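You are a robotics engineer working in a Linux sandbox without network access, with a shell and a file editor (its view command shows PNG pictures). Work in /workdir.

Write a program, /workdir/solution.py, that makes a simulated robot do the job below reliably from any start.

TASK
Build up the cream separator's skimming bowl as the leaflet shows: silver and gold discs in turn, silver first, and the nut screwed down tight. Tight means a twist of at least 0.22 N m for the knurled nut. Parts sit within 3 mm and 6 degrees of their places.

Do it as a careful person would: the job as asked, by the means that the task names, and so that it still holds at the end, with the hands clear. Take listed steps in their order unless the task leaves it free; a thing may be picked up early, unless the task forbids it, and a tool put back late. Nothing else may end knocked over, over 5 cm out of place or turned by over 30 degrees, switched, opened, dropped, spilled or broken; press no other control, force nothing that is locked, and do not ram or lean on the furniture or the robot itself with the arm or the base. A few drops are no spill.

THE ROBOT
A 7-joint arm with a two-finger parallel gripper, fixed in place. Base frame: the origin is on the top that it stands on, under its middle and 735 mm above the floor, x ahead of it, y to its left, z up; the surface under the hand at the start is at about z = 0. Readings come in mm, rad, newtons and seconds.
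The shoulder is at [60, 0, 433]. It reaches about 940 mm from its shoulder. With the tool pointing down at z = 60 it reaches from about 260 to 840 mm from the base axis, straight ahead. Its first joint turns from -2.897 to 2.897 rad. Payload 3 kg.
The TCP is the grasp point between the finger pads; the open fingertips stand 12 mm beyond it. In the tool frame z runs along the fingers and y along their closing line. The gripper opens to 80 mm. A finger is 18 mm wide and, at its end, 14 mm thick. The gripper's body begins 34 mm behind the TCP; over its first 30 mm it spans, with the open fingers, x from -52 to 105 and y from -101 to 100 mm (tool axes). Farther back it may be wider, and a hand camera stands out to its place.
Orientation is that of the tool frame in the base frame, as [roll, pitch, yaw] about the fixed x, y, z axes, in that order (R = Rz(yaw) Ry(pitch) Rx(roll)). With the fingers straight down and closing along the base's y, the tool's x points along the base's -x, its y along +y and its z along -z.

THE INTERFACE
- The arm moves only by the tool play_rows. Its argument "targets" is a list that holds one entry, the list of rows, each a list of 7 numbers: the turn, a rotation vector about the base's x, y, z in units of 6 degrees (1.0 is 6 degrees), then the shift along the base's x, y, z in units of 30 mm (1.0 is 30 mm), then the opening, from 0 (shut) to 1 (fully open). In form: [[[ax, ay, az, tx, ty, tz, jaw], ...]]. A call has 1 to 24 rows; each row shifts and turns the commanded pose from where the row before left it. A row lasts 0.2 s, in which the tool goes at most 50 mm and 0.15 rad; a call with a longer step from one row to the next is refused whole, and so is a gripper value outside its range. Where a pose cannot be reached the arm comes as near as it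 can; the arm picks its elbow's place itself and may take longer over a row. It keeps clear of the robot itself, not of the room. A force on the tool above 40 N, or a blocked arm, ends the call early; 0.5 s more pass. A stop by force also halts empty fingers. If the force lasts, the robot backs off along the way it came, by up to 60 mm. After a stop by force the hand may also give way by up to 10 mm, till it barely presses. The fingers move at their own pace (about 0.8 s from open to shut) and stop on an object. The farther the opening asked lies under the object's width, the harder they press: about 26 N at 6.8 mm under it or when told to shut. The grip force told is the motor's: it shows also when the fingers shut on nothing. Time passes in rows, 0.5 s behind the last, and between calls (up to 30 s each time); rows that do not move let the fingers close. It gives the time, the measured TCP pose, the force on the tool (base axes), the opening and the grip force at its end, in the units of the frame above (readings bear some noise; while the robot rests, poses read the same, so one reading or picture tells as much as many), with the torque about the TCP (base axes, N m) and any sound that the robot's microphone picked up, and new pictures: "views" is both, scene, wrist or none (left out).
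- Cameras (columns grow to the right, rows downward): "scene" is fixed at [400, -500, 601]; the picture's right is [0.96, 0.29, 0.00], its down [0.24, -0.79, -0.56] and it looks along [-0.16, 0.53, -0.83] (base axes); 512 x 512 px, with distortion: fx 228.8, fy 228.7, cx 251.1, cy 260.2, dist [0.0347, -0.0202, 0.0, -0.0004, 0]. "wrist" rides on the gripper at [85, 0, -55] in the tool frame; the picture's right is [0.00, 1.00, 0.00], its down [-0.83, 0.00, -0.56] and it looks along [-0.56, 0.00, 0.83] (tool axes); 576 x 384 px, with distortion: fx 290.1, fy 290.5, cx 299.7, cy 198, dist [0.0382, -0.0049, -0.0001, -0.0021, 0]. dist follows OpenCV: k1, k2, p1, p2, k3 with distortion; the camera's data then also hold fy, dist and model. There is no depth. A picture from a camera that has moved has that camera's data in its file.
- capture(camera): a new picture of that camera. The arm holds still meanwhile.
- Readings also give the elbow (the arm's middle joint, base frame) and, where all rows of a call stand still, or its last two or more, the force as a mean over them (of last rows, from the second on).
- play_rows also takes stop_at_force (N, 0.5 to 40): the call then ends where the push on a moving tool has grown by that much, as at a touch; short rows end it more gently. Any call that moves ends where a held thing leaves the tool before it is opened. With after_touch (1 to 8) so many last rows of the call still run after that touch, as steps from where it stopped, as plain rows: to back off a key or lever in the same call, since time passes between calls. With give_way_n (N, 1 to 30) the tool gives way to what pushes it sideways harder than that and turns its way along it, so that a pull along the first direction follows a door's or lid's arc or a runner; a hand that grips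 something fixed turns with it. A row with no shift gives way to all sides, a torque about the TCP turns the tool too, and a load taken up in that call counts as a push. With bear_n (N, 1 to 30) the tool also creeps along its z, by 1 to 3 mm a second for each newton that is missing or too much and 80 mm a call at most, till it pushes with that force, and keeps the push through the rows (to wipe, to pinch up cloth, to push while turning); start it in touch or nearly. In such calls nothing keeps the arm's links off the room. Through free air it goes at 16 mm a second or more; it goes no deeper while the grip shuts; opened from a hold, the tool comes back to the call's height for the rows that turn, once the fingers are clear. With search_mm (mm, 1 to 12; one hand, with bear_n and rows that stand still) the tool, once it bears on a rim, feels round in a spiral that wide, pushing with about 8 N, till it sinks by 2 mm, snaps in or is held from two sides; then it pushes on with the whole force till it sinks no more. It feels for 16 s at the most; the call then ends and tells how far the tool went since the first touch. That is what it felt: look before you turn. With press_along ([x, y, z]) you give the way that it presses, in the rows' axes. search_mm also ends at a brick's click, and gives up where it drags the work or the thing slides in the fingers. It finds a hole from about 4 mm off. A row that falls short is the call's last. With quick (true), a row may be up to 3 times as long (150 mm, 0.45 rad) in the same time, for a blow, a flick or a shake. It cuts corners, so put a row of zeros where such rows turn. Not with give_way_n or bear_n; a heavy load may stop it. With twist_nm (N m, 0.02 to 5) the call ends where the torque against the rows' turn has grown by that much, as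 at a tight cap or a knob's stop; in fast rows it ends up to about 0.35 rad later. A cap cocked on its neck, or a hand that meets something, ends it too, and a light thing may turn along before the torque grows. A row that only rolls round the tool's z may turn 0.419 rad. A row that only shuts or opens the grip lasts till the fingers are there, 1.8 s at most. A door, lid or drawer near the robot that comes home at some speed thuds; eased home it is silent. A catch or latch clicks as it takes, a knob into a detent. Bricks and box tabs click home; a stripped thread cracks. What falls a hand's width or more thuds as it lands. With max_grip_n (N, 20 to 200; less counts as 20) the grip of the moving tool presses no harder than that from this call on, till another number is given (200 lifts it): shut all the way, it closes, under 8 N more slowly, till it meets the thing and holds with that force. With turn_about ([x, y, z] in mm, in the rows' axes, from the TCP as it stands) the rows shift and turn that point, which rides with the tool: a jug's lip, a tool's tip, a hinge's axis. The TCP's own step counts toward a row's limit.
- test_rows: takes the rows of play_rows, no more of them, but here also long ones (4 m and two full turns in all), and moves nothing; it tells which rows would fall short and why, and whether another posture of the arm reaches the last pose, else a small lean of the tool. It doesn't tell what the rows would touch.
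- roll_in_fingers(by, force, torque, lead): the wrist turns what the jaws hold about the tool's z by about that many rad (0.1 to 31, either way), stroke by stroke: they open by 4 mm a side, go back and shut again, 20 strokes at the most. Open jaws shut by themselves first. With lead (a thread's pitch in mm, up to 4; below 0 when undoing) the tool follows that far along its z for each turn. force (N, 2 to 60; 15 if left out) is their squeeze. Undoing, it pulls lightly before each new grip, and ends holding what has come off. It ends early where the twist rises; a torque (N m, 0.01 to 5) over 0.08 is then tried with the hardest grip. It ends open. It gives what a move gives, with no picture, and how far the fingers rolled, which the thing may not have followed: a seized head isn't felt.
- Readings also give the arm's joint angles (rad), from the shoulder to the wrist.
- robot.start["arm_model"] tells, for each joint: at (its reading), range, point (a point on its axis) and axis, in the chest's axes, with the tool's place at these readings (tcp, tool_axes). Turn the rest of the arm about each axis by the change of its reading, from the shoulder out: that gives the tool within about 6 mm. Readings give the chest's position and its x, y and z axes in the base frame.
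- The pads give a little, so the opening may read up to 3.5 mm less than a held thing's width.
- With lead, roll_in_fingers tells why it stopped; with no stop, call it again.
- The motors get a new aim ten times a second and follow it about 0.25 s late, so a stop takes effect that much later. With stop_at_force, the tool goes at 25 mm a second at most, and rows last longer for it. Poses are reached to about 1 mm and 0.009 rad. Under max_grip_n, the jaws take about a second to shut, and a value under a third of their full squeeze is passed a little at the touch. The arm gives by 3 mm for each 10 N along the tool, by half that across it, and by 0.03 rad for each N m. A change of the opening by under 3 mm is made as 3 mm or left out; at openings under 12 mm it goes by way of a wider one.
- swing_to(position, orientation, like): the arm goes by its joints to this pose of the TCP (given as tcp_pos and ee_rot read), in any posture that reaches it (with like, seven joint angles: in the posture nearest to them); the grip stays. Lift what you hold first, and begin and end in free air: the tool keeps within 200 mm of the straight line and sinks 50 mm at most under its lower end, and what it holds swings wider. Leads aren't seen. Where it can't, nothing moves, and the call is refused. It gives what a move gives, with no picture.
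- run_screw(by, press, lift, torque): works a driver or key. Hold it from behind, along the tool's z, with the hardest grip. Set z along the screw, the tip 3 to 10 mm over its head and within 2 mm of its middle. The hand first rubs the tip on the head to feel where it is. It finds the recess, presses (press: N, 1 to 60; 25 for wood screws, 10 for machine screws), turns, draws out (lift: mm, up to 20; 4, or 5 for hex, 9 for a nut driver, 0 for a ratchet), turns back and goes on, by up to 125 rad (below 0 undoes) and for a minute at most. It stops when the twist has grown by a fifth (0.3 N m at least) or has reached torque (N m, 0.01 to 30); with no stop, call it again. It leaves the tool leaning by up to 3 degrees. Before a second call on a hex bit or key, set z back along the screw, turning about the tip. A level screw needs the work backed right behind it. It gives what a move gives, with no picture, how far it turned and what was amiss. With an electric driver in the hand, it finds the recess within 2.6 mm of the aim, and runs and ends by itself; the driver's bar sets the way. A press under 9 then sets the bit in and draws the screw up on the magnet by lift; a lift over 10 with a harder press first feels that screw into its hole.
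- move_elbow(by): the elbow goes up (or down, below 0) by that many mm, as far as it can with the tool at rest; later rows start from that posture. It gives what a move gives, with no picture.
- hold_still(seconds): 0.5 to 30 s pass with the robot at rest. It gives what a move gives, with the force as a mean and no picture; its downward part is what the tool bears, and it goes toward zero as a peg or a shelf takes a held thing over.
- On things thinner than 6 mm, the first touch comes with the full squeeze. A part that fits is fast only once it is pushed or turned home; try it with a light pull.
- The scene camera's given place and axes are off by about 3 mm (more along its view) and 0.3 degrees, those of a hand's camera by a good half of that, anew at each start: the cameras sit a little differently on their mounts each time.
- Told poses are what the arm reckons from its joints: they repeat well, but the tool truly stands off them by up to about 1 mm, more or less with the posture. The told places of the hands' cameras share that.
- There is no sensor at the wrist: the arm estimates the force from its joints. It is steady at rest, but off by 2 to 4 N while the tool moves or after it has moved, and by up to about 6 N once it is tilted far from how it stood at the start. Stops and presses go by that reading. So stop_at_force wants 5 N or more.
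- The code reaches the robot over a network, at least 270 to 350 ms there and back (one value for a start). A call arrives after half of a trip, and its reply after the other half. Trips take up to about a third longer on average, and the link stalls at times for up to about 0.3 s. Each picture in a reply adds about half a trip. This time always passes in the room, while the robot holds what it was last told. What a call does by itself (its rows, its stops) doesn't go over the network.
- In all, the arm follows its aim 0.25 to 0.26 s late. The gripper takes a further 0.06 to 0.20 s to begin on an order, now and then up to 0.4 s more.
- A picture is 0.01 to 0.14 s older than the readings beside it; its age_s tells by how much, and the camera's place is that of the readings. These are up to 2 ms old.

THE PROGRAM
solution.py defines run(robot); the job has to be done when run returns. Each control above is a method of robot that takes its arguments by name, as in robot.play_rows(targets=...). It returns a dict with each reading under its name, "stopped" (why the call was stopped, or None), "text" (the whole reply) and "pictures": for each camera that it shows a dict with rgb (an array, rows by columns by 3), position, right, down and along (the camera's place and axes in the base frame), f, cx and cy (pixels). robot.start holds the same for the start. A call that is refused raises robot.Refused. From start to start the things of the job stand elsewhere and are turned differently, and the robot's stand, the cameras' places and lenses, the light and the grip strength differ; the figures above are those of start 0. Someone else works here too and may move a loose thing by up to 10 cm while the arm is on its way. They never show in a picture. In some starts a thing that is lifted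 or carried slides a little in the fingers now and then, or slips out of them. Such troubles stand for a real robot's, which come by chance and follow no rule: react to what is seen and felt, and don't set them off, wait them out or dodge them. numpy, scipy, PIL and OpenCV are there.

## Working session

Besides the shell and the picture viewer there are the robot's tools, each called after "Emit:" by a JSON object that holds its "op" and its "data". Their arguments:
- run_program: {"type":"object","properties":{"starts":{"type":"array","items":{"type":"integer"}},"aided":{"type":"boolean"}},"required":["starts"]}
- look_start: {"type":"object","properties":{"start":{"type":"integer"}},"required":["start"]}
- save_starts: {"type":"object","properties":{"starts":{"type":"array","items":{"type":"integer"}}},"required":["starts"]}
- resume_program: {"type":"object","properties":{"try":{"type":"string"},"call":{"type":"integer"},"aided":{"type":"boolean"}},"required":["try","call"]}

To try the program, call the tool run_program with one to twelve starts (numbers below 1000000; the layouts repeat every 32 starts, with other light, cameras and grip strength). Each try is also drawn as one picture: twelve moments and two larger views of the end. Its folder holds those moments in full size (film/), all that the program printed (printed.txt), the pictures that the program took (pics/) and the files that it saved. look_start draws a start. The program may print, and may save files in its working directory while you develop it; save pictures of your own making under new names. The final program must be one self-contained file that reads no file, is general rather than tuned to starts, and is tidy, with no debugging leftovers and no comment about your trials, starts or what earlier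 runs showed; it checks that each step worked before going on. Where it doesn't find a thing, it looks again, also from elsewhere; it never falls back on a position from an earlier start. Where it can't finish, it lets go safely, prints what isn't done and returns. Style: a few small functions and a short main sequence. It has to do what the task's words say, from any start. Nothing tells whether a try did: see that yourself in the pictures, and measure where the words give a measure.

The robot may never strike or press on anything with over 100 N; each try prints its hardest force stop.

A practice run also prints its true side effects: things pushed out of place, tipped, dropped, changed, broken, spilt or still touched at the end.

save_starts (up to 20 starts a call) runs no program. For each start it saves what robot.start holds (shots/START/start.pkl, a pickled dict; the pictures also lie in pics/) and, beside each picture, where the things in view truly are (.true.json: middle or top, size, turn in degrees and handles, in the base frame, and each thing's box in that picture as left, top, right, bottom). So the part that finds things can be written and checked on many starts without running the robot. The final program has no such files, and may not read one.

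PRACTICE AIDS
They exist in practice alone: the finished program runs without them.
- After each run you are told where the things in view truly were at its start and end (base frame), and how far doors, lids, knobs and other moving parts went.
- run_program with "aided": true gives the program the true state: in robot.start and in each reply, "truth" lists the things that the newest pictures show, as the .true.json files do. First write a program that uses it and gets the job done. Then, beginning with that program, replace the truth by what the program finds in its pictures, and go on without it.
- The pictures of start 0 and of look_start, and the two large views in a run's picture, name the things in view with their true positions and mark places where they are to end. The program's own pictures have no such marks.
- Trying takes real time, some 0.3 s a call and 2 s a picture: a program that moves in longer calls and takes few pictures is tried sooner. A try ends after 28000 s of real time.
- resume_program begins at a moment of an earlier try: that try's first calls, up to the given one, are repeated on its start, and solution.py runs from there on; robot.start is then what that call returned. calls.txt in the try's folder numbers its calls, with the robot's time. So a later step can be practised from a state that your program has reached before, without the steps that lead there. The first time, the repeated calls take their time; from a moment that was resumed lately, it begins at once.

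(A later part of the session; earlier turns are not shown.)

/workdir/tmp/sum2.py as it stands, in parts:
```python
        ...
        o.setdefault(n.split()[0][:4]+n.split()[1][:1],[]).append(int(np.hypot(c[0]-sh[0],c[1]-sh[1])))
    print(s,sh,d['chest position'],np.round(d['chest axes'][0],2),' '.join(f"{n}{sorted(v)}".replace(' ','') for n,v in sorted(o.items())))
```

```bash
cd /workdir; cat > tmp/lib.py <<'E'
import json,numpy as np,cv2
from PIL import Image
def load(f):
    f=f.replace('.png','').replace('.json','')
    c=json.load(open(f+'.json'))
    for k in('position','right','down','along','dist'): c[k]=np.array(c[k],float)
    c['rgb']=np.array(Image.open(f+'.png').convert('RGB'))
    return c
def project(c,P):
    d=np.asarray(P,float)-c['position']
    z=d@c['along']; x=d@c['right']/z; y=d@c['down']/z
    k1,k2,p1,p2,k3=c['dist']; r=x*x+y*y; g=1+k1*r+k2*r*r+k3*r**3
    xd=x*g+2*p1*x*y+p2*(r+2*x*x); yd=y*g+p1*(r+2*y*y)+2*p2*x*y
    return np.stack([c['f']*xd+c['cx'],c['fy']*yd+c['cy']],-1)
def rect(c,xy,z,half=40,res=0.125):
    g=np.arange(-half,half,res)+res/2
    X,Y=np.meshgrid(xy[0]+g,xy[1]-g)
    uv=project(c,np.stack([X,Y,X*0+z],-1)).astype(np.float32)
    return cv2.remap(c['rgb'],uv[...,0],uv[...,1],cv2.INTER_CUBIC)
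def side(c,xy,z0,z1,half=45,res=0.125):
    d=np.array([xy[0],xy[1],0])-c['position']; d[2]=0; d/=np.linalg.norm(d); t=np.array([d[1],-d[0],0])
    g=np.arange(-half,half,res)+res/2; zz=np.arange(z1,z0,-res)
    G,Z=np.meshgrid(g,zz)
    P=np.array([xy[0],xy[1],0])+G[...,None]*t+Z[...,None]*np.array([0,0,1])
    uv=project(c,P).astype(np.float32)
    im=cv2.remap(c['rgb'],uv[...,0],uv[...,1],cv2.INTER_CUBIC)
    for z in range(int(np.ceil(z0/10)*10),int(z1),10):
        y=int((z1-z)/res); cv2.line(im,(0,y),(im.shape[1],y),(255,255,0),1); cv2.putText(im,str(z),(2,y-2),0,0.5,(255,255,0),1)
    for x in range(-int(half//10*10),int(half),10):
        u=int((x+half)/res); cv2.line(im,(u,0),(u,im.shape[0]),(0,255,255),1)
    return im
def grid(im,half,res,step=5):
    im=im.copy()
    for r in range(step,int(half),step):
        for a in range(0,360,30):
            cv2.ellipse(im,(int(half/res),int(half/res)),(int(r/res),int(r/res)),0,a-3,a+3,(0,255,255),1)
    return im
def save(im,f): Image.fromarray(np.ascontiguousarray(im)).save('/workdir/tmp/'+f)
def tile(ims,n):
    h=max(i.shape[0] for i in ims); w=max(i.shape[1] for i in ims)
    o=np.zeros((h*((len(ims)+n-1)//n),w*n,3),np.uint8)
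    for k,i in enumerate(ims): o[k//n*h:k//n*h+i.shape[0],k%n*w:k%n*w+i.shape[1]]=i
    return o
E
cd tmp; python3 - <<'E'
from lib import *
R='/workdir/runs/004_start2/pics/'
ims=[]
for f,xy,z in [('010',(330,430),124),('012',(251,538),32.5),('016',(394,534),76),('020',(285,635),46),('024',(110,438),64),('027',(192,370),17)]:
    ims.append(grid(rect(load(R+f+'_wrist'),xy,z,25,0.1),25,0.1))
save(tile(ims,3),'a.png')
E
```

```text
(no output)
```

View /workdir/tmp/a.png

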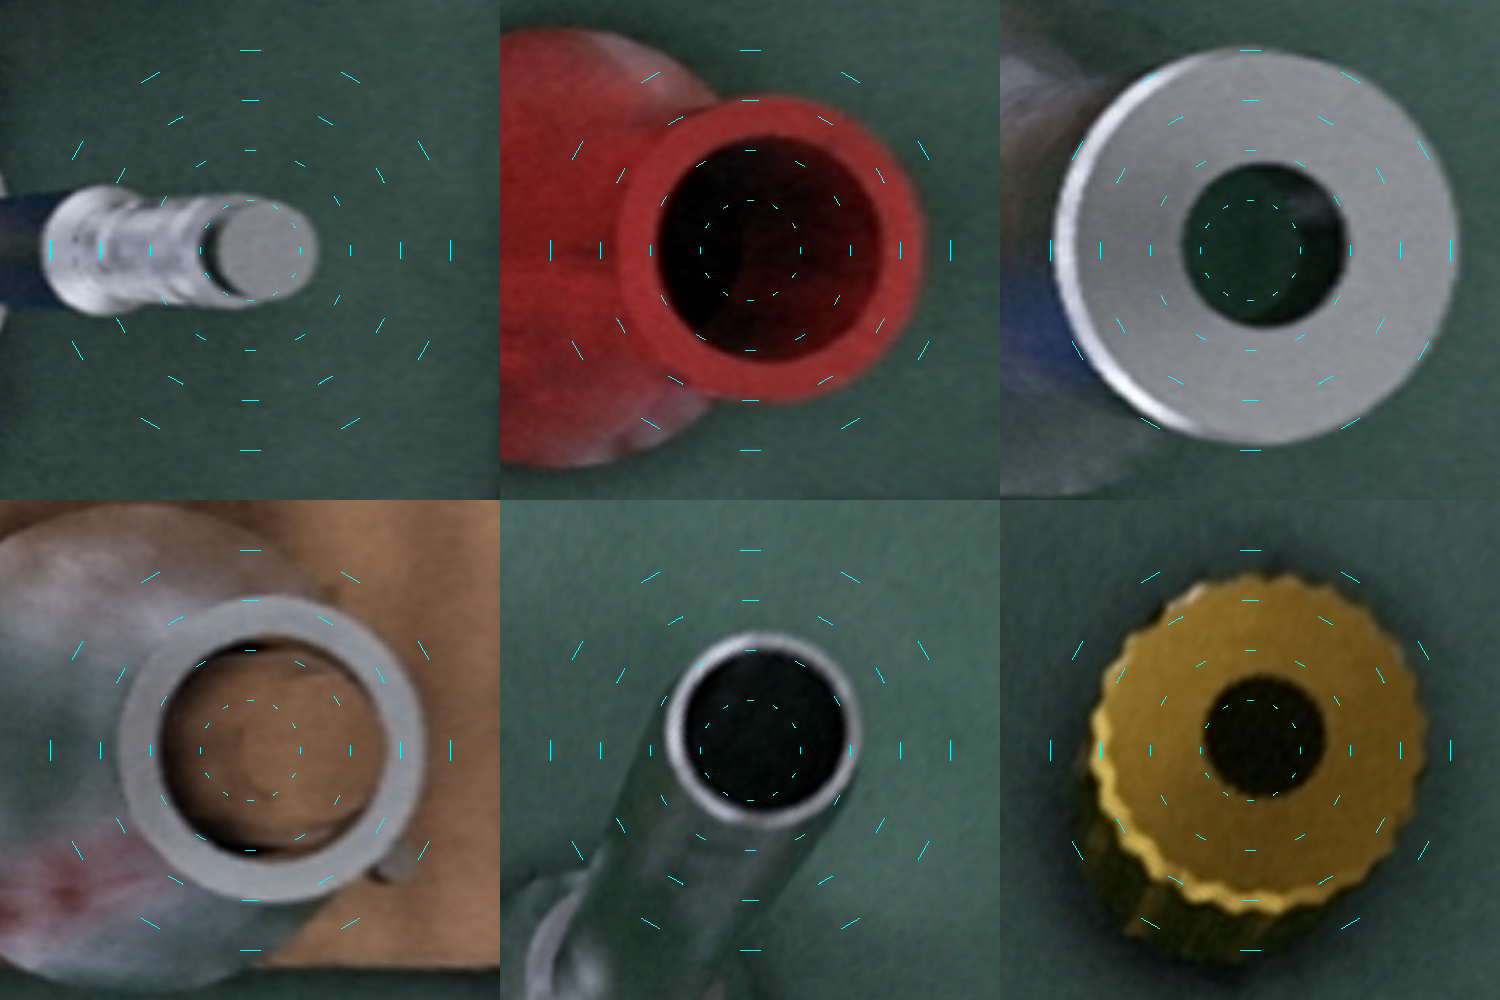

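```bash
cd /workdir; cat > solution.py <<'E'
import numpy as np
from scipy.spatial.transform import Rotation as Rot
def run(robot):
    st=robot.start
    cur=[np.array(st['tcp_pos']),Rot.from_euler('xyz',st['ee_rot'])]
    def go(p,R,views='none',jaw=1.0,**k):
        p=np.array(p,float)
        rv=(R*cur[1].inv()).as_rotvec(); d=p-cur[0]
        n=int(max(1,np.ceil(np.linalg.norm(d)/45),np.ceil(np.linalg.norm(rv)/0.14)))
        rows=[[*(np.degrees(rv)/6/n),*(d/30/n),jaw]]*n
        while rows:
            r=robot.play_rows(targets=[rows[:24]],views=views if len(rows)<=24 else 'none',**k); rows=rows[24:]
        cur[0],cur[1]=p,R
        print(p,r['tcp_pos'],r['joint angles'],r['stopped'],r['contact_force'])
        return r
    def R(yaw,pitch=0): return Rot.from_euler('z',yaw,degrees=True)*Rot.from_euler('y',pitch,degrees=True)*Rot.from_euler('xyz',[np.pi,0,np.pi])
    # start 3: bowl 330,230; hood 511,458; top 107,322; dist 294,653; nut 488,41
    def u(a): return np.array([np.cos(np.radians(a)),np.sin(np.radians(a)),0])
    go([330,330,330],R(90,0))
    go([330,330,330],R(180,0))
    go([300,200,330],R(180,0),'both')
    go([250,0,330],R(180,0),'both')
    go([150,300,330],R(220,0),'both')
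    go([300,450,330],R(220,0),'both')
    go([400,458,200],R(220,0))
    go([400,458,200],R(110,0))
    go([400,458,200],R(0,0))
    go([440,458,110],R(0,-10),'both')
    go([450,458,80],R(0,-10),'both')
    go([440,458,200],R(0,0))
    go([220,653,200],R(0,0))
    go([250,653,70],R(0,-10),'both')
    go([250,653,50],R(0,0),'both')
    go([220,653,200],R(0,0))
    go([250,230,200],R(0,0))
    go([250,230,130],R(0,-10),'both')
    go([280,230,100],R(0,0),'both')
    go([250,230,200],R(0,0))
    go([330,480,200],R(0,0))
    go([330,480,70],R(0,0),'both')
    go([250,480,70],R(0,0),'both')
    go([330,480,200],R(0,0))
E
```

```text
(no output)
```

Emit:
{"op": "run_program", "data": {"starts": [3]}}

```text
start 3: the program ran to its end; ended at 59 s after 24 calls; force stops 0; side effects: none; picture: runs/005_start3/film.png
truly, at the start (base frame, mm): milk distributor middle [294.0, 653.0, 32.0], turned 2.0 degrees; silver disc middle [285.0, 525.0, 36.0], turned -90.0 degrees; silver disc middle [375.0, 525.0, 36.0], turned -90.0 degrees; silver disc middle [285.0, 435.0, 36.0], turned -90.0 degrees; silver disc middle [375.0, 435.0, 36.0], turned -90.0 degrees; gold disc middle [285.0, 25.0, 36.0], turned -90.0 degrees; gold disc middle [375.0, 25.0, 36.0], turned -90.0 degrees; gold disc middle [285.0, -65.0, 36.0], turned -90.0 degrees; gold disc middle [375.0, -65.0, 36.0], turned -90.0 degrees; top disc middle [107.0, 322.0, 16.0], turned -44.0 degrees; bowl hood middle [511.0, 458.0, 38.0], turned -169.0 degrees; knurled nut middle [488.0, 41.0, 9.0], turned -68.0 degrees; bowl bottom middle [330.0, 230.0, 66.0], turned -90.0 degrees; skimming bowl leaflet middle [641.0, 162.0, 133.0], turned -91.0 degrees
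truly, at the end (base frame, mm): milk distributor middle [294.0, 653.0, 32.0], turned 2.0 degrees; silver disc middle [285.0, 525.0, 36.0], turned -90.0 degrees; silver disc middle [375.0, 525.0, 36.0], turned -90.0 degrees; silver disc middle [285.0, 435.0, 36.0], turned -90.0 degrees; silver disc middle [375.0, 435.0, 36.0], turned -90.0 degrees; gold disc middle [285.0, 25.0, 36.0], turned -90.0 degrees; gold disc middle [375.0, 25.0, 36.0], turned -90.0 degrees; gold disc middle [285.0, -65.0, 36.0], turned -90.0 degrees; gold disc middle [375.0, -65.0, 36.0], turned -90.0 degrees; top disc middle [107.0, 322.0, 16.0], turned -44.0 degrees; bowl hood middle [511.0, 458.0, 38.0], turned -169.0 degrees; knurled nut middle [488.0, 41.0, 9.0], turned -68.0 degrees; bowl bottom middle [330.0, 230.0, 66.0], turned -90.0 degrees
.761, -2.224] None [-0.6, -0.6, 1.1]
[300. 200. 330.] [299.3, 199.9, 330.3] [0.932, -0.627, -0.276, 2.929, -0.213, 0.833, -2.288] None [-0.6, 0.1, 0.8]
[250.   0. 330.] [272.4, 85.4, 330.7] [1.354, -1.726, -1.079, 3.035, -1.096, 1.775, -1.881] None [-1.2, 0.7, -0.8]
[150. 300. 330.] [173.1, 384.6, 330.8] [2.611, -1.031, -1.283, 2.581, -1.044, 1.262, -1.791] None [0.7, -0.5, 0.5]
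[300. 450. 330.] [322.7, 535.0, 331.4] [1.929, 0.382, -0.873, 1.991, 0.363, 0.934, -2.969] None [-0.4, 1.0, 0.4]
[400. 458. 200.] [422.3, 544.1, 201.3] [1.588, 0.766, -0.679, 1.768, 0.627, 0.84, -3.229] None [-0.9, 0.4, 1.3]
[400. 458. 200.] [422.5, 543.1, 201.5] [1.789, 0.935, -0.955, 1.744, 0.92, 0.981, -1.459] None [-0.2, -0.3, 1.3]
[400. 458. 200.] [422.2, 543.1, 201.2] [1.908, 1.11, -1.147, 1.73, 1.136, 1.115, 0.384] None [0.7, 0.4, 0.7]
[440. 458. 110.] [462.3, 543.3, 110.8] [1.834, 1.314, -1.051, 1.641, 1.244, 0.883, 0.374] None [-1.1, 0.0, 0.4]
[450. 458.  80.] [472.2, 543.7, 81.1] [1.778, 1.361, -1.005, 1.578, 1.255, 0.852, 0.377] None [-0.9, 0.8, 0.4]
[440. 458. 200.] [462.5, 543.1, 200.4] [1.798, 1.148, -1.134, 1.621, 1.124, 1.147, 0.368] None [-0.2, 0.4, 0.2]
[220. 653. 200.] [242.5, 738.3, 200.1] [1.911, 1.285, -1.065, 1.126, 1.065, 1.267, 0.942] None [-0.2, 0.6, 0.2]
[250. 653.  70.] [272.3, 738.4, 71.3] [1.845, 1.543, -1.03, 0.983, 1.061, 1.045, 1.025] None [-1.0, -0.3, 0.7]
[250. 653.  50.] [273.2, 738.9, 51.3] [1.705, 1.557, -0.939, 0.834, 1.1, 1.126, 0.986] None [-0.4, -0.2, 1.6]
[220. 653. 200.] [243.1, 738.5, 201.2] [1.901, 1.262, -1.031, 1.133, 1.033, 1.248, 0.946] None [0.0, 1.0, 1.2]
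[250. 230. 200.] [273.7, 316.2, 200.9] [1.602, 0.044, -0.607, 2.784, 0.07, 0.321, 0.93] None [-0.7, 1.3, 0.6]
[250. 230. 130.] [273.0, 315.3, 131.0] [1.581, 0.36, -0.449, 2.782, 0.227, -0.037, 0.937] None [-0.4, 0.4, 2.1]
[280. 230. 100.] [302.1, 315.4, 100.8] [1.007, 0.428, -0.042, 2.656, 0.201, 0.059, 0.768] None [-0.6, 0.6, 0.0]
[250. 230. 200.] [273.1, 316.0, 201.0] [1.203, 0.035, -0.222, 2.786, 0.007, 0.321, 0.977] None [-0.3, 0.6, 1.1]
[330. 480. 200.] [352.8, 565.8, 201.1] [1.236, 0.585, -0.15, 1.876, 0.12, 0.689, 1.019] None [-0.5, -0.8, 0.5]
[330. 480.  70.] [352.2, 566.1, 71.1] [1.215, 0.867, -0.117, 1.782, 0.175, 0.503, 0.986] None [-0.3, -0.2, 0.6]
[250. 480.  70.] [272.2, 565.6, 71.3] [1.333, 0.801, -0.108, 1.922, 0.18, 0.424, 1.094] None [-0.4, 0.5, -0.2]
[330. 480. 200.] [353.0, 565.9, 201.7] [1.243, 0.583, -0.157, 1.876, 0.131, 0.691, 1.012] None [-0.5, 0.9, 0.2]
```

```bash
cd /workdir/tmp; python3 - <<'E'
from lib import *
import glob
fs=sorted(glob.glob('/workdir/runs/005_start3/pics/*wrist.png'))
print([f[-13:-10] for f in fs])
save(tile([load(f)['rgb'] for f in fs[1:13]],3),'a.png')
fs=sorted(glob.glob('/workdir/runs/005_start3/pics/*scene.png'))
save(tile([load(f)['rgb'] for f in [fs[i] for i in (1,2,3,4,9,11)]],3),'b.png')
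E
```

```text
['000', '004', '005', '006', '007', '012', '013', '016', '017', '021', '022', '026', '027']
```

View /workdir/tmp/a.png

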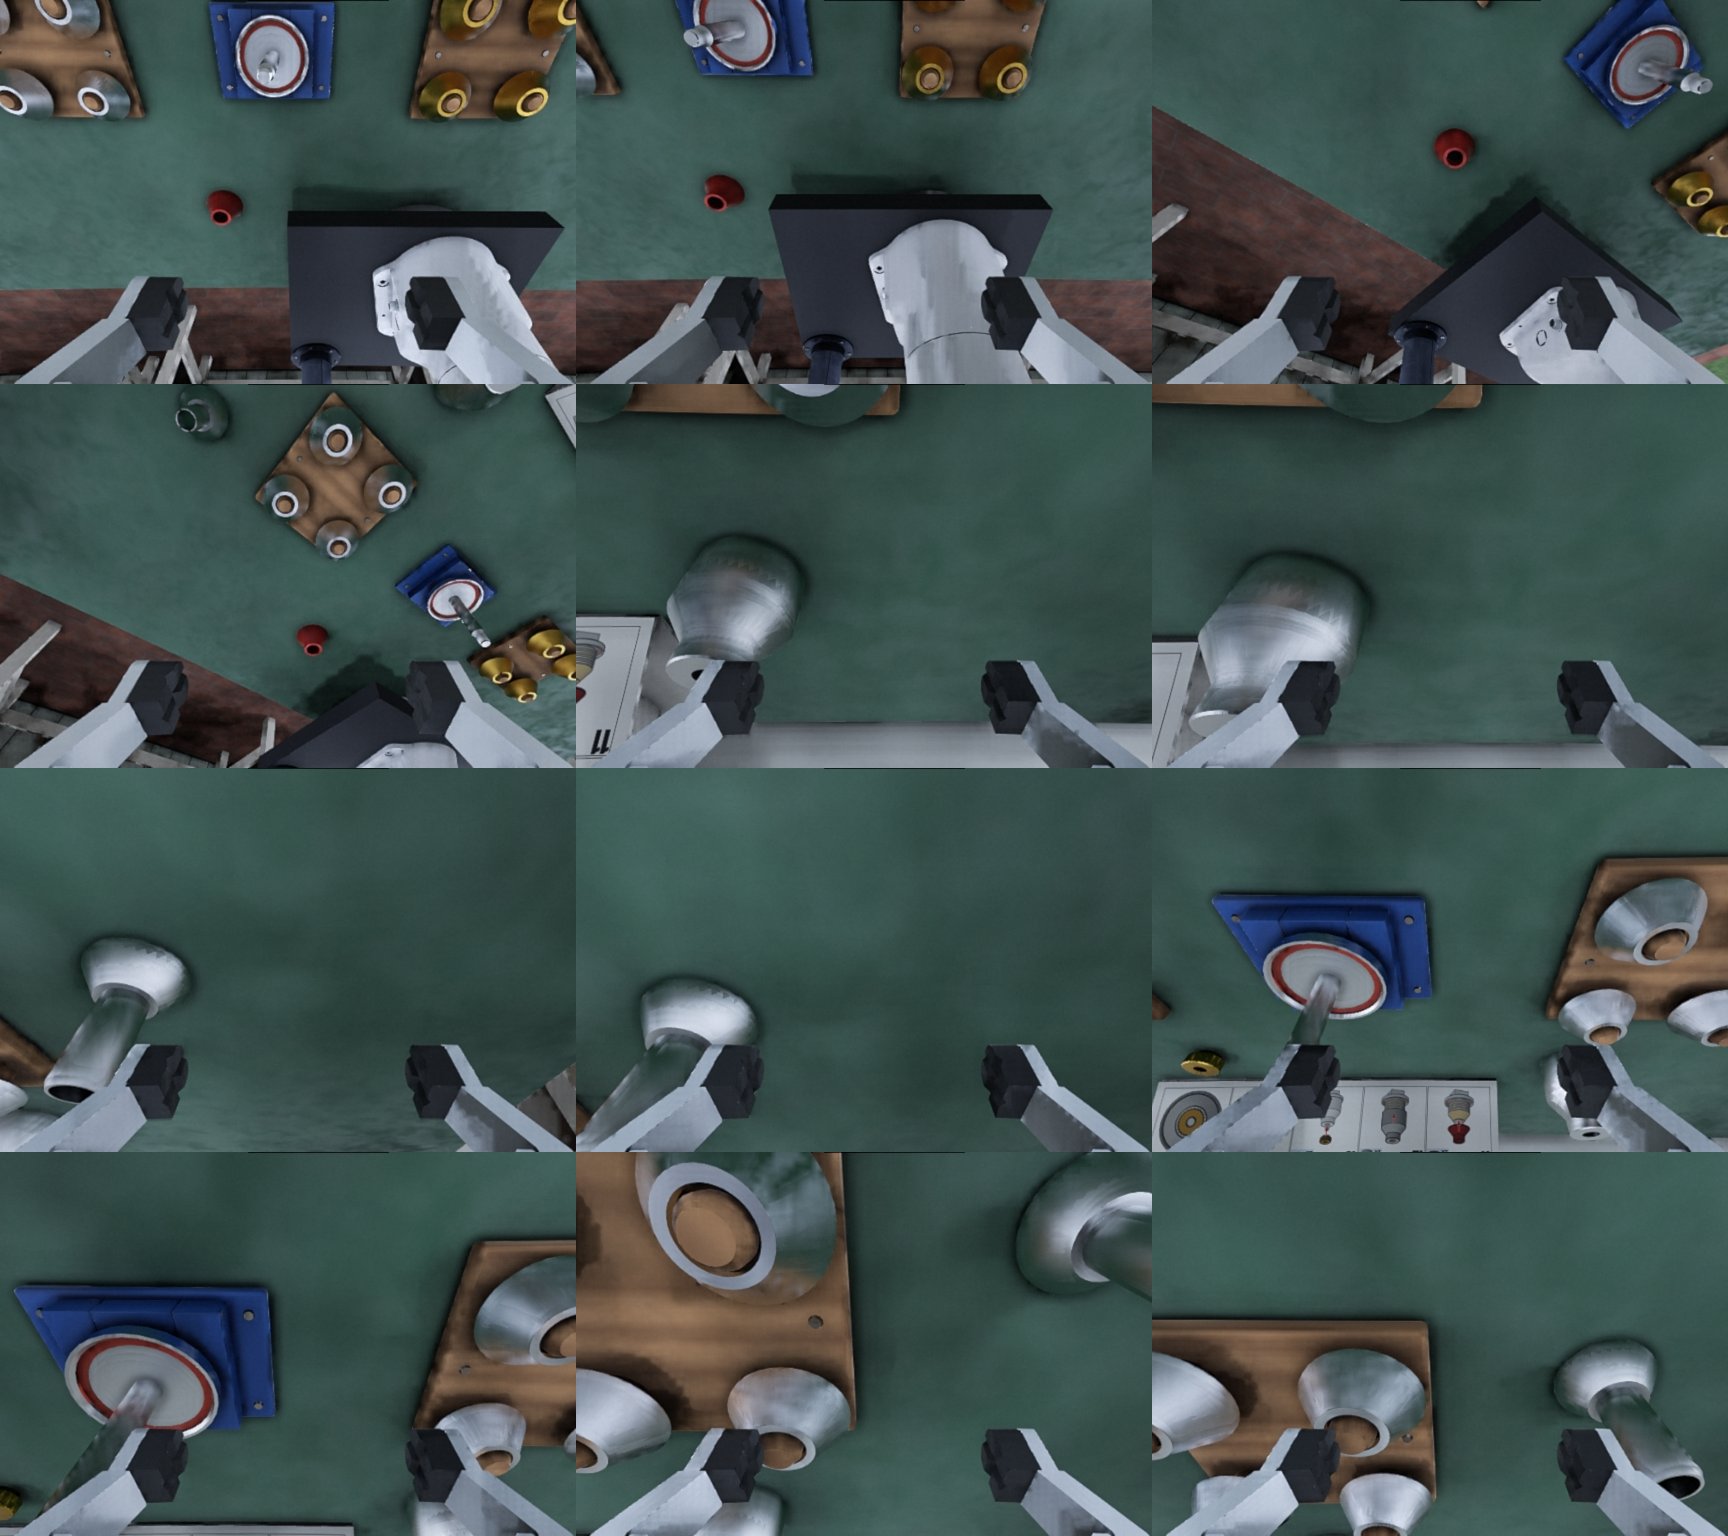

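View /workdir/tmp/b.png

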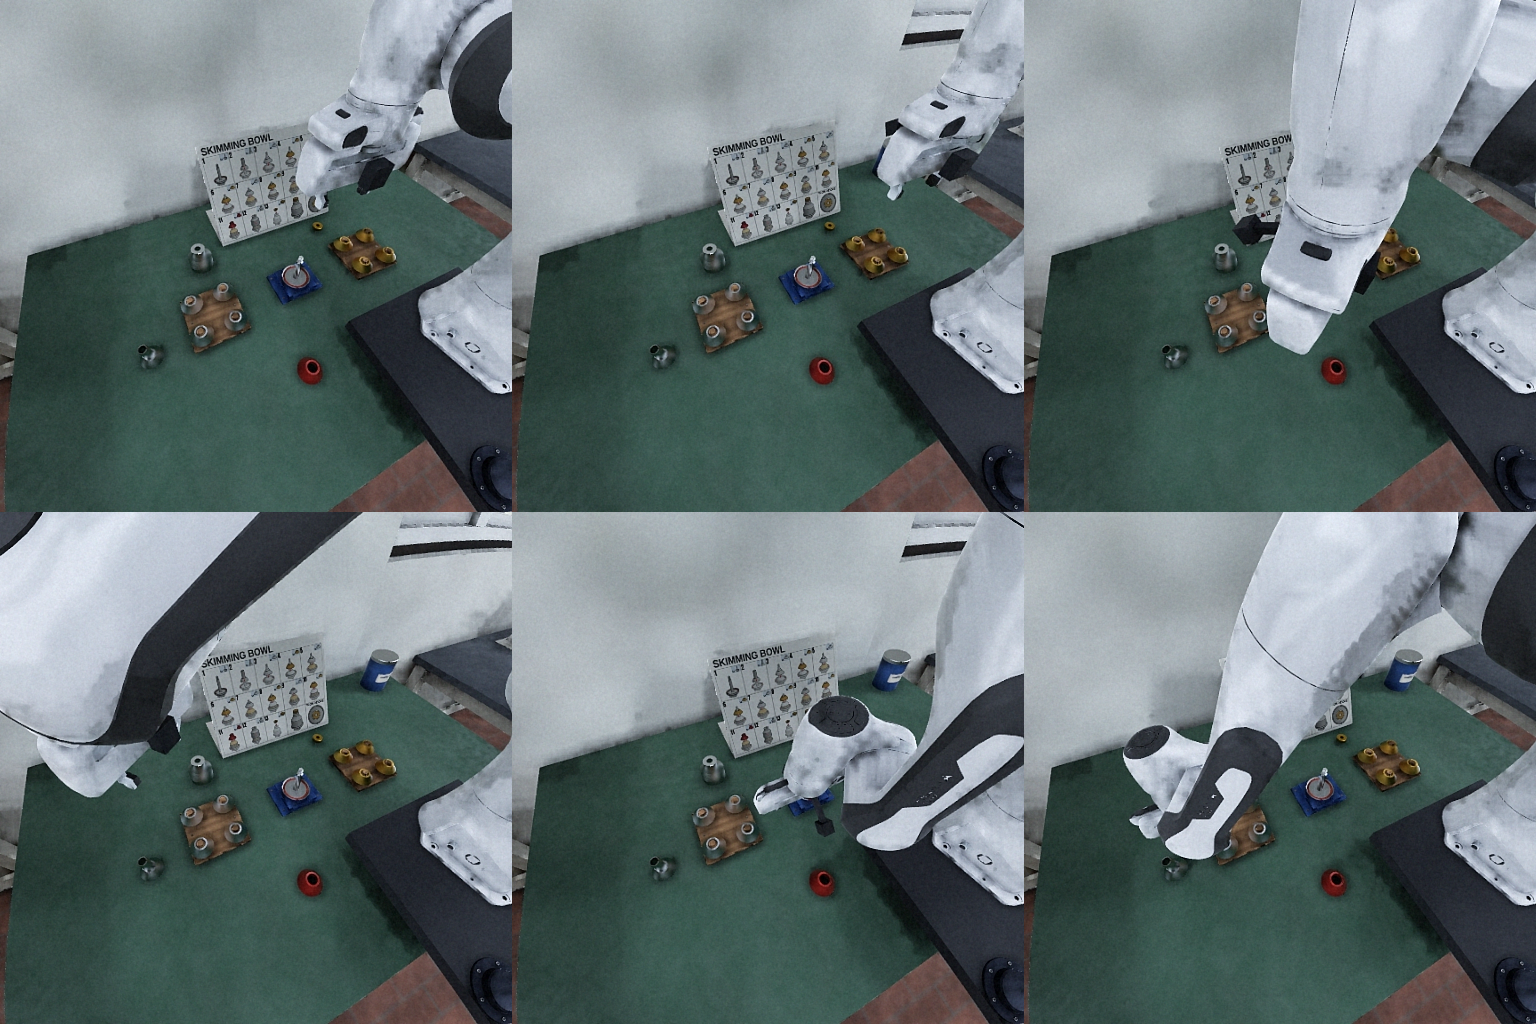

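```bash
cd /workdir/tmp; cat >> lib.py <<'E'
def ray(c,uv):
    K=np.array([[c['f'],0,c['cx']],[0,c['fy'],c['cy']],[0,0,1]])
    n=cv2.undistortPoints(np.array(uv,float).reshape(-1,1,2),K,c['dist']).reshape(-1,2)
    return n[:,:1]*c['right']+n[:,1:]*c['down']+c['along']
def onplane(c,uv,z):
    d=ray(c,uv); return c['position']+d*((z-c['position'][2])/d[:,2:])
def tri(obs):
    A=np.zeros((3,3));b=np.zeros(3)
    for c,uv in obs:
        d=ray(c,uv)[0]; d/=np.linalg.norm(d); M=np.eye(3)-np.outer(d,d); A+=M; b+=M@c['position']
    return np.linalg.solve(A,b)
def xygrid(im,xy,half,res,step=50):
    im=im.copy()
    for x in range(int(np.ceil((xy[0]-half)/step)*step),int(xy[0]+half),step):
        u=int((x-xy[0]+half)/res); cv2.line(im,(u,0),(u,im.shape[0]),(0,200,200),1); cv2.putText(im,str(x),(u+2,12),0,0.4,(255,255,0),1)
    for y in range(int(np.ceil((xy[1]-half)/step)*step),int(xy[1]+half),step):
        v=int((xy[1]+half-y)/res); cv2.line(im,(0,v),(im.shape[1],v),(0,200,200),1); cv2.putText(im,str(y),(2,v-2),0,0.4,(255,255,0),1)
    return im
E
python3 - <<'E'
from lib import *
R='/workdir/runs/005_start3/pics/'
a,b,c=[load(R+f+'_wrist') for f in('004','005','006')]
print('corner top +y',tri([(a,(288,226)),(b,(193,209)),(c,(387,213))]))
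print('corner bot +y',tri([(a,(288,211)),(b,(200,195)),(c,(385,198))]))
print('corner top -y',tri([(a,(563,227)),(b,(476,209)),(c,(529,322))]))
print('pole',tri([(a,(316,352)),(b,(251,346)),(c,(266,331))]))
ims=[xygrid(rect(load('/workdir/shots/%d/pics/000_scene'%s),(0,0),100,300,1.2),(0,0),300,1.2) for s in (0,14,12)]
ims+=[side(load(R+'013_wrist'),(511,458),-10,90,50,0.2),side(load(R+'027_wrist'),(294,653),-10,90,50,0.2),side(load(R+'021_wrist'),(330,230),0,100,50,0.2)]
save(tile(ims,3),'a.png')
E
```

```text
corner top +y [143.13140271 215.54224733  96.73152171]
corner bot +y [147.15762052 215.23404446  69.68184382]
corner top -y [ 144.02810544 -131.42695375   97.39745738]
pole [-169.58366741  172.25099357   91.88637253]
```

View /workdir/tmp/a.png

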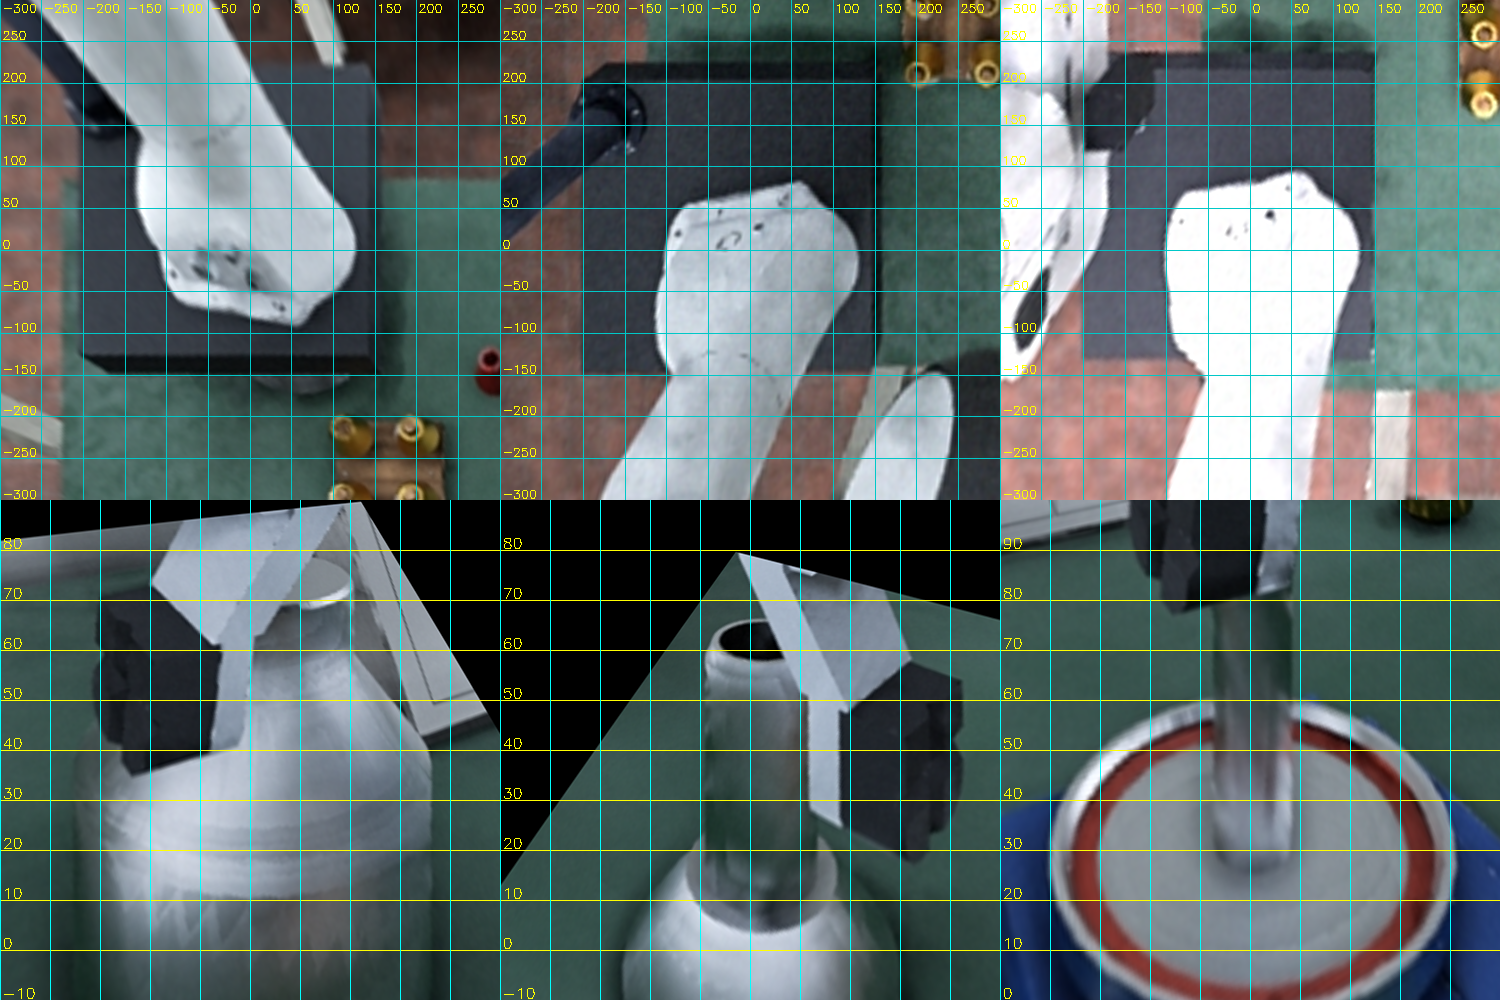

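```bash
cd /workdir; mkdir -p dev; cat > dev/arm0.py <<'E'
import numpy as np
from scipy.spatial.transform import Rotation as Rot
AX=np.array([60.,0,0])
def rotation(h,t):
    return Rot.from_euler('ZY',[h,-t],degrees=True)*Rot.from_euler('x',np.pi)
def az(p): return np.degrees(np.arctan2(p[1],p[0]-60))
class Arm:
    def __init__(s,robot):
        s.robot=robot; s.jaw=min(80,robot.start['grip_width']); s.note(robot.start); s.sync()
    def note(s,r):
        s.r=r; s.p=np.array(r['tcp_pos']); s.R=Rot.from_euler('xyz',r['ee_rot']); return r
    def sync(s): s.cp,s.cR=s.p.copy(),s.R
    def state(s):
        x=s.cR.as_matrix()[:,0]; h=np.degrees(np.arctan2(x[1],x[0]))
        return s.cp,(h-az(s.cp)-180+135)%360-135,np.degrees(np.arcsin(x[2]))
    def play(s,poses,views='none',**k):
        rows=[]
        for p,R in poses:
            rows.append([*np.degrees((R*s.cR.inv()).as_rotvec())/6,*(p-s.cp)/30,s.jaw/80]); s.cp,s.cR=np.array(p,float),R
        while rows:
            r=s.note(s.robot.play_rows(targets=[rows[:24]],views=views if len(rows)<=24 else 'none',**k)); rows=rows[24:]
            if r['stopped']: s.sync(); break
        print('t%.0f'%r['t'],np.round(poses[-1][0],1),r['tcp_pos'],'F',r['contact_force'],'w',r['grip_width'],r['finger_force'],r['stopped'] or '',[l for l in r['text'].split('\n') if l.split(':')[0] not in ('t','tcp_pos','ee_rot','contact_force','torque','grip_width','finger_force','joint angles','elbow','chest position','chest axes',"joints allow a turn about the tool's z of",'truth','pictures')] or '')
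        return r
    def go(s,p,psi=None,t=None,step=45,**k):
        p=np.array(p,float); p0,psi0,t0=s.state()
        psi=psi0 if psi is None else psi; t=t0 if t is None else t
        n=int(np.ceil(max(1,np.linalg.norm(p-p0)/step,(abs(psi+az(p)-psi0-az(p0))+abs(t-t0))/7.5)))
        h0=psi0+az(p0)+180; h=psi+az(p)+180
        return s.play([(p0+(p-p0)*u,rotation(h0+(h-h0)*u,t0+(t-t0)*u)) for u in np.arange(1,n+1)/n],**k)
    def line(s,d,step=45,**k):
        d=np.array(d,float); n=int(np.ceil(max(1,np.linalg.norm(d)/step)))
        return s.play([(s.cp+d*u,s.cR) for u in np.arange(1,n+1)/n],**k)
    def trim(s,p,n=2):
        for _ in range(n):
            e=np.array(p)-s.p
            if np.linalg.norm(e)<0.3: break
            s.line(e)
    def grip(s,w,**k):
        s.jaw=w; return s.play([(s.cp,s.cR)],**k)
def truth(r,name):
    return [t for t in r['truth']['things' ] if t['name']==name] if isinstance(r['truth'],dict) else [t for t in r['truth'] if t['name']==name]
E
cat dev/arm0.py > solution.py; cat >> solution.py <<'E'
def run(robot):
    a=Arm(robot)
    print(str(robot.start['truth'])[:300])
    c=robot.start['pictures']['scene']; d=c['along'].copy(); d[2]=0; d/=np.linalg.norm(d)
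    p=c['position']+d*260; p[2]=480
    hd=np.degrees(np.arctan2(d[1],d[0]))
    a.go([330,380,400],0,0)
    for h in (90,0,180,270):
        psi=(hd+h-az(p)-180+135)%360-135
        a.go(p,psi,0,views='scene')
    a.go([330,380,300],0,0)
    B=np.array([330,380,0.]); Z=np.array([0,0,1.])
    # distributor
    D=np.array([142,499,0.])
    a.go(D+Z*200,0,0); a.grip(50); a.go(D+Z*100); a.trim(D+Z*100); a.go(D+Z*60,step=15); a.grip(0,max_grip_n=40); a.line(Z*20,step=10,views='wrist')
    a.go(D+Z*200); a.go(B+Z*195); a.trim(B+Z*195); a.line(Z*0,views='wrist')
    a.line(-Z*110,step=5,stop_at_force=8,views='both')
    a.grip(50,views='wrist'); a.line(Z*80,views='both'); print(truth(a.r,'milk distributor'))
    for S,name in (([285,585,0],'silver disc'),([375,175,0],'gold disc')):
        S=np.array(S,float)
        a.go(S+Z*170,0,0); a.grip(74); a.go(S+Z*70); a.trim(S+Z*70); a.go(S+Z*33,step=15,views='wrist'); a.grip(0,max_grip_n=40,views='wrist'); a.line(Z*40,step=10,views='wrist')
        a.go(S+Z*150,views='both'); a.go(B+Z*150); a.trim(B+Z*150); a.line(Z*0,views='wrist')
        a.line(-Z*57,step=5,stop_at_force=8,views='both')
        a.grip(74,views='wrist'); a.line(Z*60,views='both'); print(truth(a.r,name))
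E
```

```text
(no output)
```

Emit:
{"op": "run_program", "data": {"starts": [8], "aided": true}}

```text
start 8: the program ran to its end; ended at 103 s after 54 calls; force stops 0; side effects: none; picture: runs/006_start8/film.png
truly, at the start (base frame, mm): milk distributor middle [142.0, 499.0, 32.0], turned 52.0 degrees; silver disc middle [285.0, 675.0, 36.0], turned -90.0 degrees; silver disc middle [375.0, 675.0, 36.0], turned -90.0 degrees; silver disc middle [285.0, 585.0, 36.0], turned -90.0 degrees; silver disc middle [375.0, 585.0, 36.0], turned -90.0 degrees; gold disc middle [285.0, 175.0, 36.0], turned -90.0 degrees; gold disc middle [375.0, 175.0, 36.0], turned -90.0 degrees; gold disc middle [285.0, 85.0, 36.0], turned -90.0 degrees; gold disc middle [375.0, 85.0, 36.0], turned -90.0 degrees; top disc middle [90.0, 336.0, 16.0], turned -174.0 degrees; bowl hood middle [218.0, 313.0, 38.0], turned -2.0 degrees; knurled nut middle [208.0, 398.0, 9.0], turned 51.0 degrees; bowl bottom middle [330.0, 380.0, 66.0], turned -90.0 degrees; skimming bowl leaflet middle [552.0, 273.0, 133.0], turned -88.0 degrees
truly, at the end (base frame, mm): milk distributor middle [329.0, 380.0, 64.0], turned 19.0 degrees; silver disc middle [285.0, 675.0, 36.0], turned -90.0 degrees; silver disc middle [375.0, 675.0, 36.0], turned -90.0 degrees; silver disc middle [329.0, 380.0, 45.0], turned -101.0 degrees; silver disc middle [375.0, 585.0, 36.0], turned -90.0 degrees; gold disc middle [285.0, 175.0, 36.0], turned -90.0 degrees; gold disc middle [327.0, 381.0, 85.0], turned -73.0 degrees; gold disc middle [285.0, 85.0, 36.0], turned -90.0 degrees; top disc middle [90.0, 336.0, 16.0], turned -174.0 degrees; bowl hood middle [218.0, 313.0, 38.0], turned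 -2.0 degrees; knurled nut middle [208.0, 398.0, 9.0], turned 51.0 degrees; bowl bottom middle [330.0, 380.0, 66.0], turned -90.0 degrees; skimming bowl leaflet middle [552.0, 273.0, 133.0], turned -88.0 degrees
2.3] F [-1.0, -0.4, 1.4] w 74.4 0.1  ['mean force: [-1.03, -0.39, 1.36]']
t76 [330.3 381.  152.5] [330.2, 379.9, 152.2] F [-0.4, 0.1, 0.8] w 74.4 0.0  
[{'name': 'silver disc', 'centre': [285.0, 675.0, 36.0], 'size': [59.0, 58.0, 20.0], 'yaw': -90.0, 'tilt': 0, 'foot_top_z': [26.0, 46.0]}, {'name': 'silver disc', 'centre': [375.0, 675.0, 36.0], 'size': [59.0, 58.0, 20.0], 'yaw': -90.0, 'tilt': 0, 'foot_top_z': [26.0, 46.0]}, {'name': 'silver disc', 'centre': [329.0, 380.0, 45.0], 'size': [59.0, 58.0, 20.0], 'yaw': -101.0, 'tilt': 0, 'foot_top_z': [35.0, 55.0]}, {'name': 'silver disc', 'centre': [375.0, 585.0, 36.0], 'size': [59.0, 58.0, 20.0], 'yaw': -90.0, 'tilt': 0, 'foot_top_z': [26.0, 46.0]}]
t79 [375. 175. 170.] [374.9, 173.3, 169.7] F [-1.0, 0.2, -0.3] w 74.4 0.0  
t80 [375. 175. 170.] [375.1, 173.9, 169.3] F [-1.4, -0.3, -0.1] w 74.4 0.2  ['mean force: [-1.39, -0.32, -0.08]']
t81 [375. 175.  70.] [374.8, 174.3, 70.0] F [-1.5, -1.6, 1.8] w 74.4 0.0  
t82 [375.2 175.7  70. ] [375.3, 175.0, 70.2] F [-1.6, -1.2, 1.9] w 74.4 0.1  
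t83 [374.9 175.7  69.8] [375.2, 175.1, 70.2] F [-1.6, -1.3, 1.9] w 74.4 0.0  
t85 [375. 175.  33.] [374.3, 174.3, 32.3] F [-1.1, -0.5, 1.6] w 74.4 0.0  
t87 [375. 175.  33.] [374.3, 174.5, 32.5] F [-0.8, -0.5, 2.0] w 57.6 39.6  ['mean force: [-0.83, -0.57, 1.94]']
t89 [375. 175.  73.] [374.5, 174.5, 72.8] F [-1.7, 0.3, 0.5] w 57.6 38.7  
t90 [375. 175. 150.] [374.8, 174.3, 148.9] F [0.2, -1.3, 1.5] w 57.6 39.2  
t92 [330. 380. 150.] [329.3, 379.3, 149.7] F [-0.2, 0.3, -0.5] w 57.6 38.8  
t94 [330.7 380.7 150.3] [329.6, 380.3, 149.6] F [-0.6, 0.0, -0.5] w 57.6 39.1  
t95 [331.1 380.4 150.7] [331.0, 379.9, 150.4] F [-0.3, -0.3, -0.3] w 57.6 39.2  
t96 [331.1 380.4 150.7] [331.0, 379.9, 150.4] F [-0.3, -0.3, -0.3] w 57.6 38.6  ['mean force: [-0.33, -0.3, -0.29]']
t99 [331.1 380.4  93.7] [330.8, 379.1, 92.4] F [-0.5, 0.1, 0.8] w 57.6 38.5  
t101 [331.1 380.4  93.7] [330.8, 379.2, 92.6] F [-0.5, 0.1, 1.2] w 73.5 0.0  ['mean force: [-0.43, 0.15, 1.17]']
t102 [331.1 380.4 153.7] [330.7, 379.0, 152.3] F [0.6, -0.9, 0.8] w 73.5 0.1  
[{'name': 'gold disc', 'centre': [285.0, 175.0, 36.0], 'size': [59.0, 58.0, 20.0], 'yaw': -90.0, 'tilt': 0, 'foot_top_z': [26.0, 46.0]}, {'name': 'gold disc', 'centre': [327.0, 381.0, 85.0], 'size': [59.0, 58.0, 20.0], 'yaw': -73.0, 'tilt': 29, 'foot_top_z': [56.0, 114.0]}, {'name': 'gold disc', 'centre': [285.0, 85.0, 36.0], 'size': [59.0, 58.0, 20.0], 'yaw': -90.0, 'tilt': 0, 'foot_top_z': [26.0, 46.0]}]
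```

```bash
cd /workdir/tmp; sed -n 8,26p ../runs/006_start8/printed.txt | cut -c1-260; python3 - <<'E'
from lib import *
import glob
fs=sorted(glob.glob('/workdir/runs/006_start8/pics/*wrist.png'))
print([f[-13:-10] for f in fs])
save(tile([load(f)['rgb'] for f in [fs[i] for i in (1,2,3,5,7,8,10,11,13,15,19,21)]],3),'a.png')
fs=sorted(glob.glob('/workdir/runs/006_start8/pics/*scene.png'))
print([f[-13:-10] for f in fs])
save(tile([load(f)['rgb'] for f in fs[1:5]],4),'b.png')
E
```

```text
t26 [142. 499. 200.] [141.8, 500.3, 199.8] F [-0.4, -0.9, 1.4] w 80.1 0.1  
t28 [142. 499. 200.] [142.3, 499.8, 200.5] F [-0.2, -0.8, 1.5] w 50.1 0.0  ['mean force: [-0.23, -0.77, 1.56]']
t29 [142. 499. 100.] [142.3, 500.1, 100.2] F [-1.0, -1.0, 1.2] w 50.1 0.1  
t30 [141.7 497.9  99.8] [141.9, 499.1, 100.0] F [-1.7, -0.6, 1.5] w 50.1 0.1  
t32 [142. 499.  60.] [142.3, 500.5, 60.0] F [-1.0, -2.3, 0.9] w 50.1 0.0  
t33 [142. 499.  60.] [142.2, 500.2, 59.8] F [-1.2, -2.1, 0.8] w 21.6 39.1  ['mean force: [-1.08, -2.12, 0.67]']
t35 [142. 499.  80.] [142.5, 500.2, 80.4] F [-1.0, -1.6, 0.2] w 21.6 39.2  
t36 [142. 499. 200.] [142.6, 499.8, 200.1] F [0.1, 0.5, 0.3] w 21.6 38.8  
t38 [330. 380. 195.] [330.6, 381.3, 195.5] F [-1.4, -0.3, 0.3] w 21.6 38.5  
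t39 [329.4 378.7 194.5] [330.0, 379.6, 194.5] F [-1.4, 0.2, 0.6] w 21.6 39.4  
t40 [329.4 379.1 195. ] [329.9, 379.8, 195.4] F [-1.2, 0.0, 0.4] w 21.6 38.6  
t42 [329.4 379.1 195. ] [329.9, 379.8, 195.3] F [-1.2, 0.0, 0.5] w 21.6 38.9  ['mean force: [-1.11, 0.01, 0.42]']
t47 [329.4 379.1  85. ] [329.7, 381.0, 91.7] F [0.0, 0.3, -0.4] w 21.0 38.8 stopped in row 22: the force on the tool changed by as much as was asked; the commanded pose now lies on the row's line, as far along as the tool got ["stopped in row 22: the force on 
t49 [329.7 381.   91.7] [329.7, 380.9, 91.6] F [-0.8, -0.1, -0.2] w 50.1 0.1  ['mean force: [-0.71, -0.08, -0.23]']
t50 [329.7 381.  171.7] [329.8, 380.0, 172.3] F [-1.0, -1.3, 0.6] w 50.1 0.1  
[{'name': 'milk distributor', 'centre': [329.0, 380.0, 64.0], 'size': [54.0, 51.0, 64.0], 'yaw': 19.0, 'tilt': 0, 'foot_top_z': [32.0, 96.0]}]
t53 [285. 585. 170.] [285.0, 584.5, 169.9] F [-0.9, -0.5, 1.0] w 50.1 0.0  
t54 [285. 585. 170.] [285.3, 584.2, 170.1] F [-1.0, -0.3, 1.0] w 74.1 0.1  ['mean force: [-0.93, -0.26, 1.03]']
t56 [285. 585.  70.] [285.2, 585.4, 70.7] F [-1.1, -0.9, 0.8] w 74.1 0.1  
['000', '017', '023', '024', '025', '026', '033', '034', '036', '037', '041', '043', '044', '045', '052', '053', '054', '056', '060', '062', '063', '064']
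['000', '004', '005', '006', '007', '024', '026', '037', '043', '045', '056', '062', '064']
```

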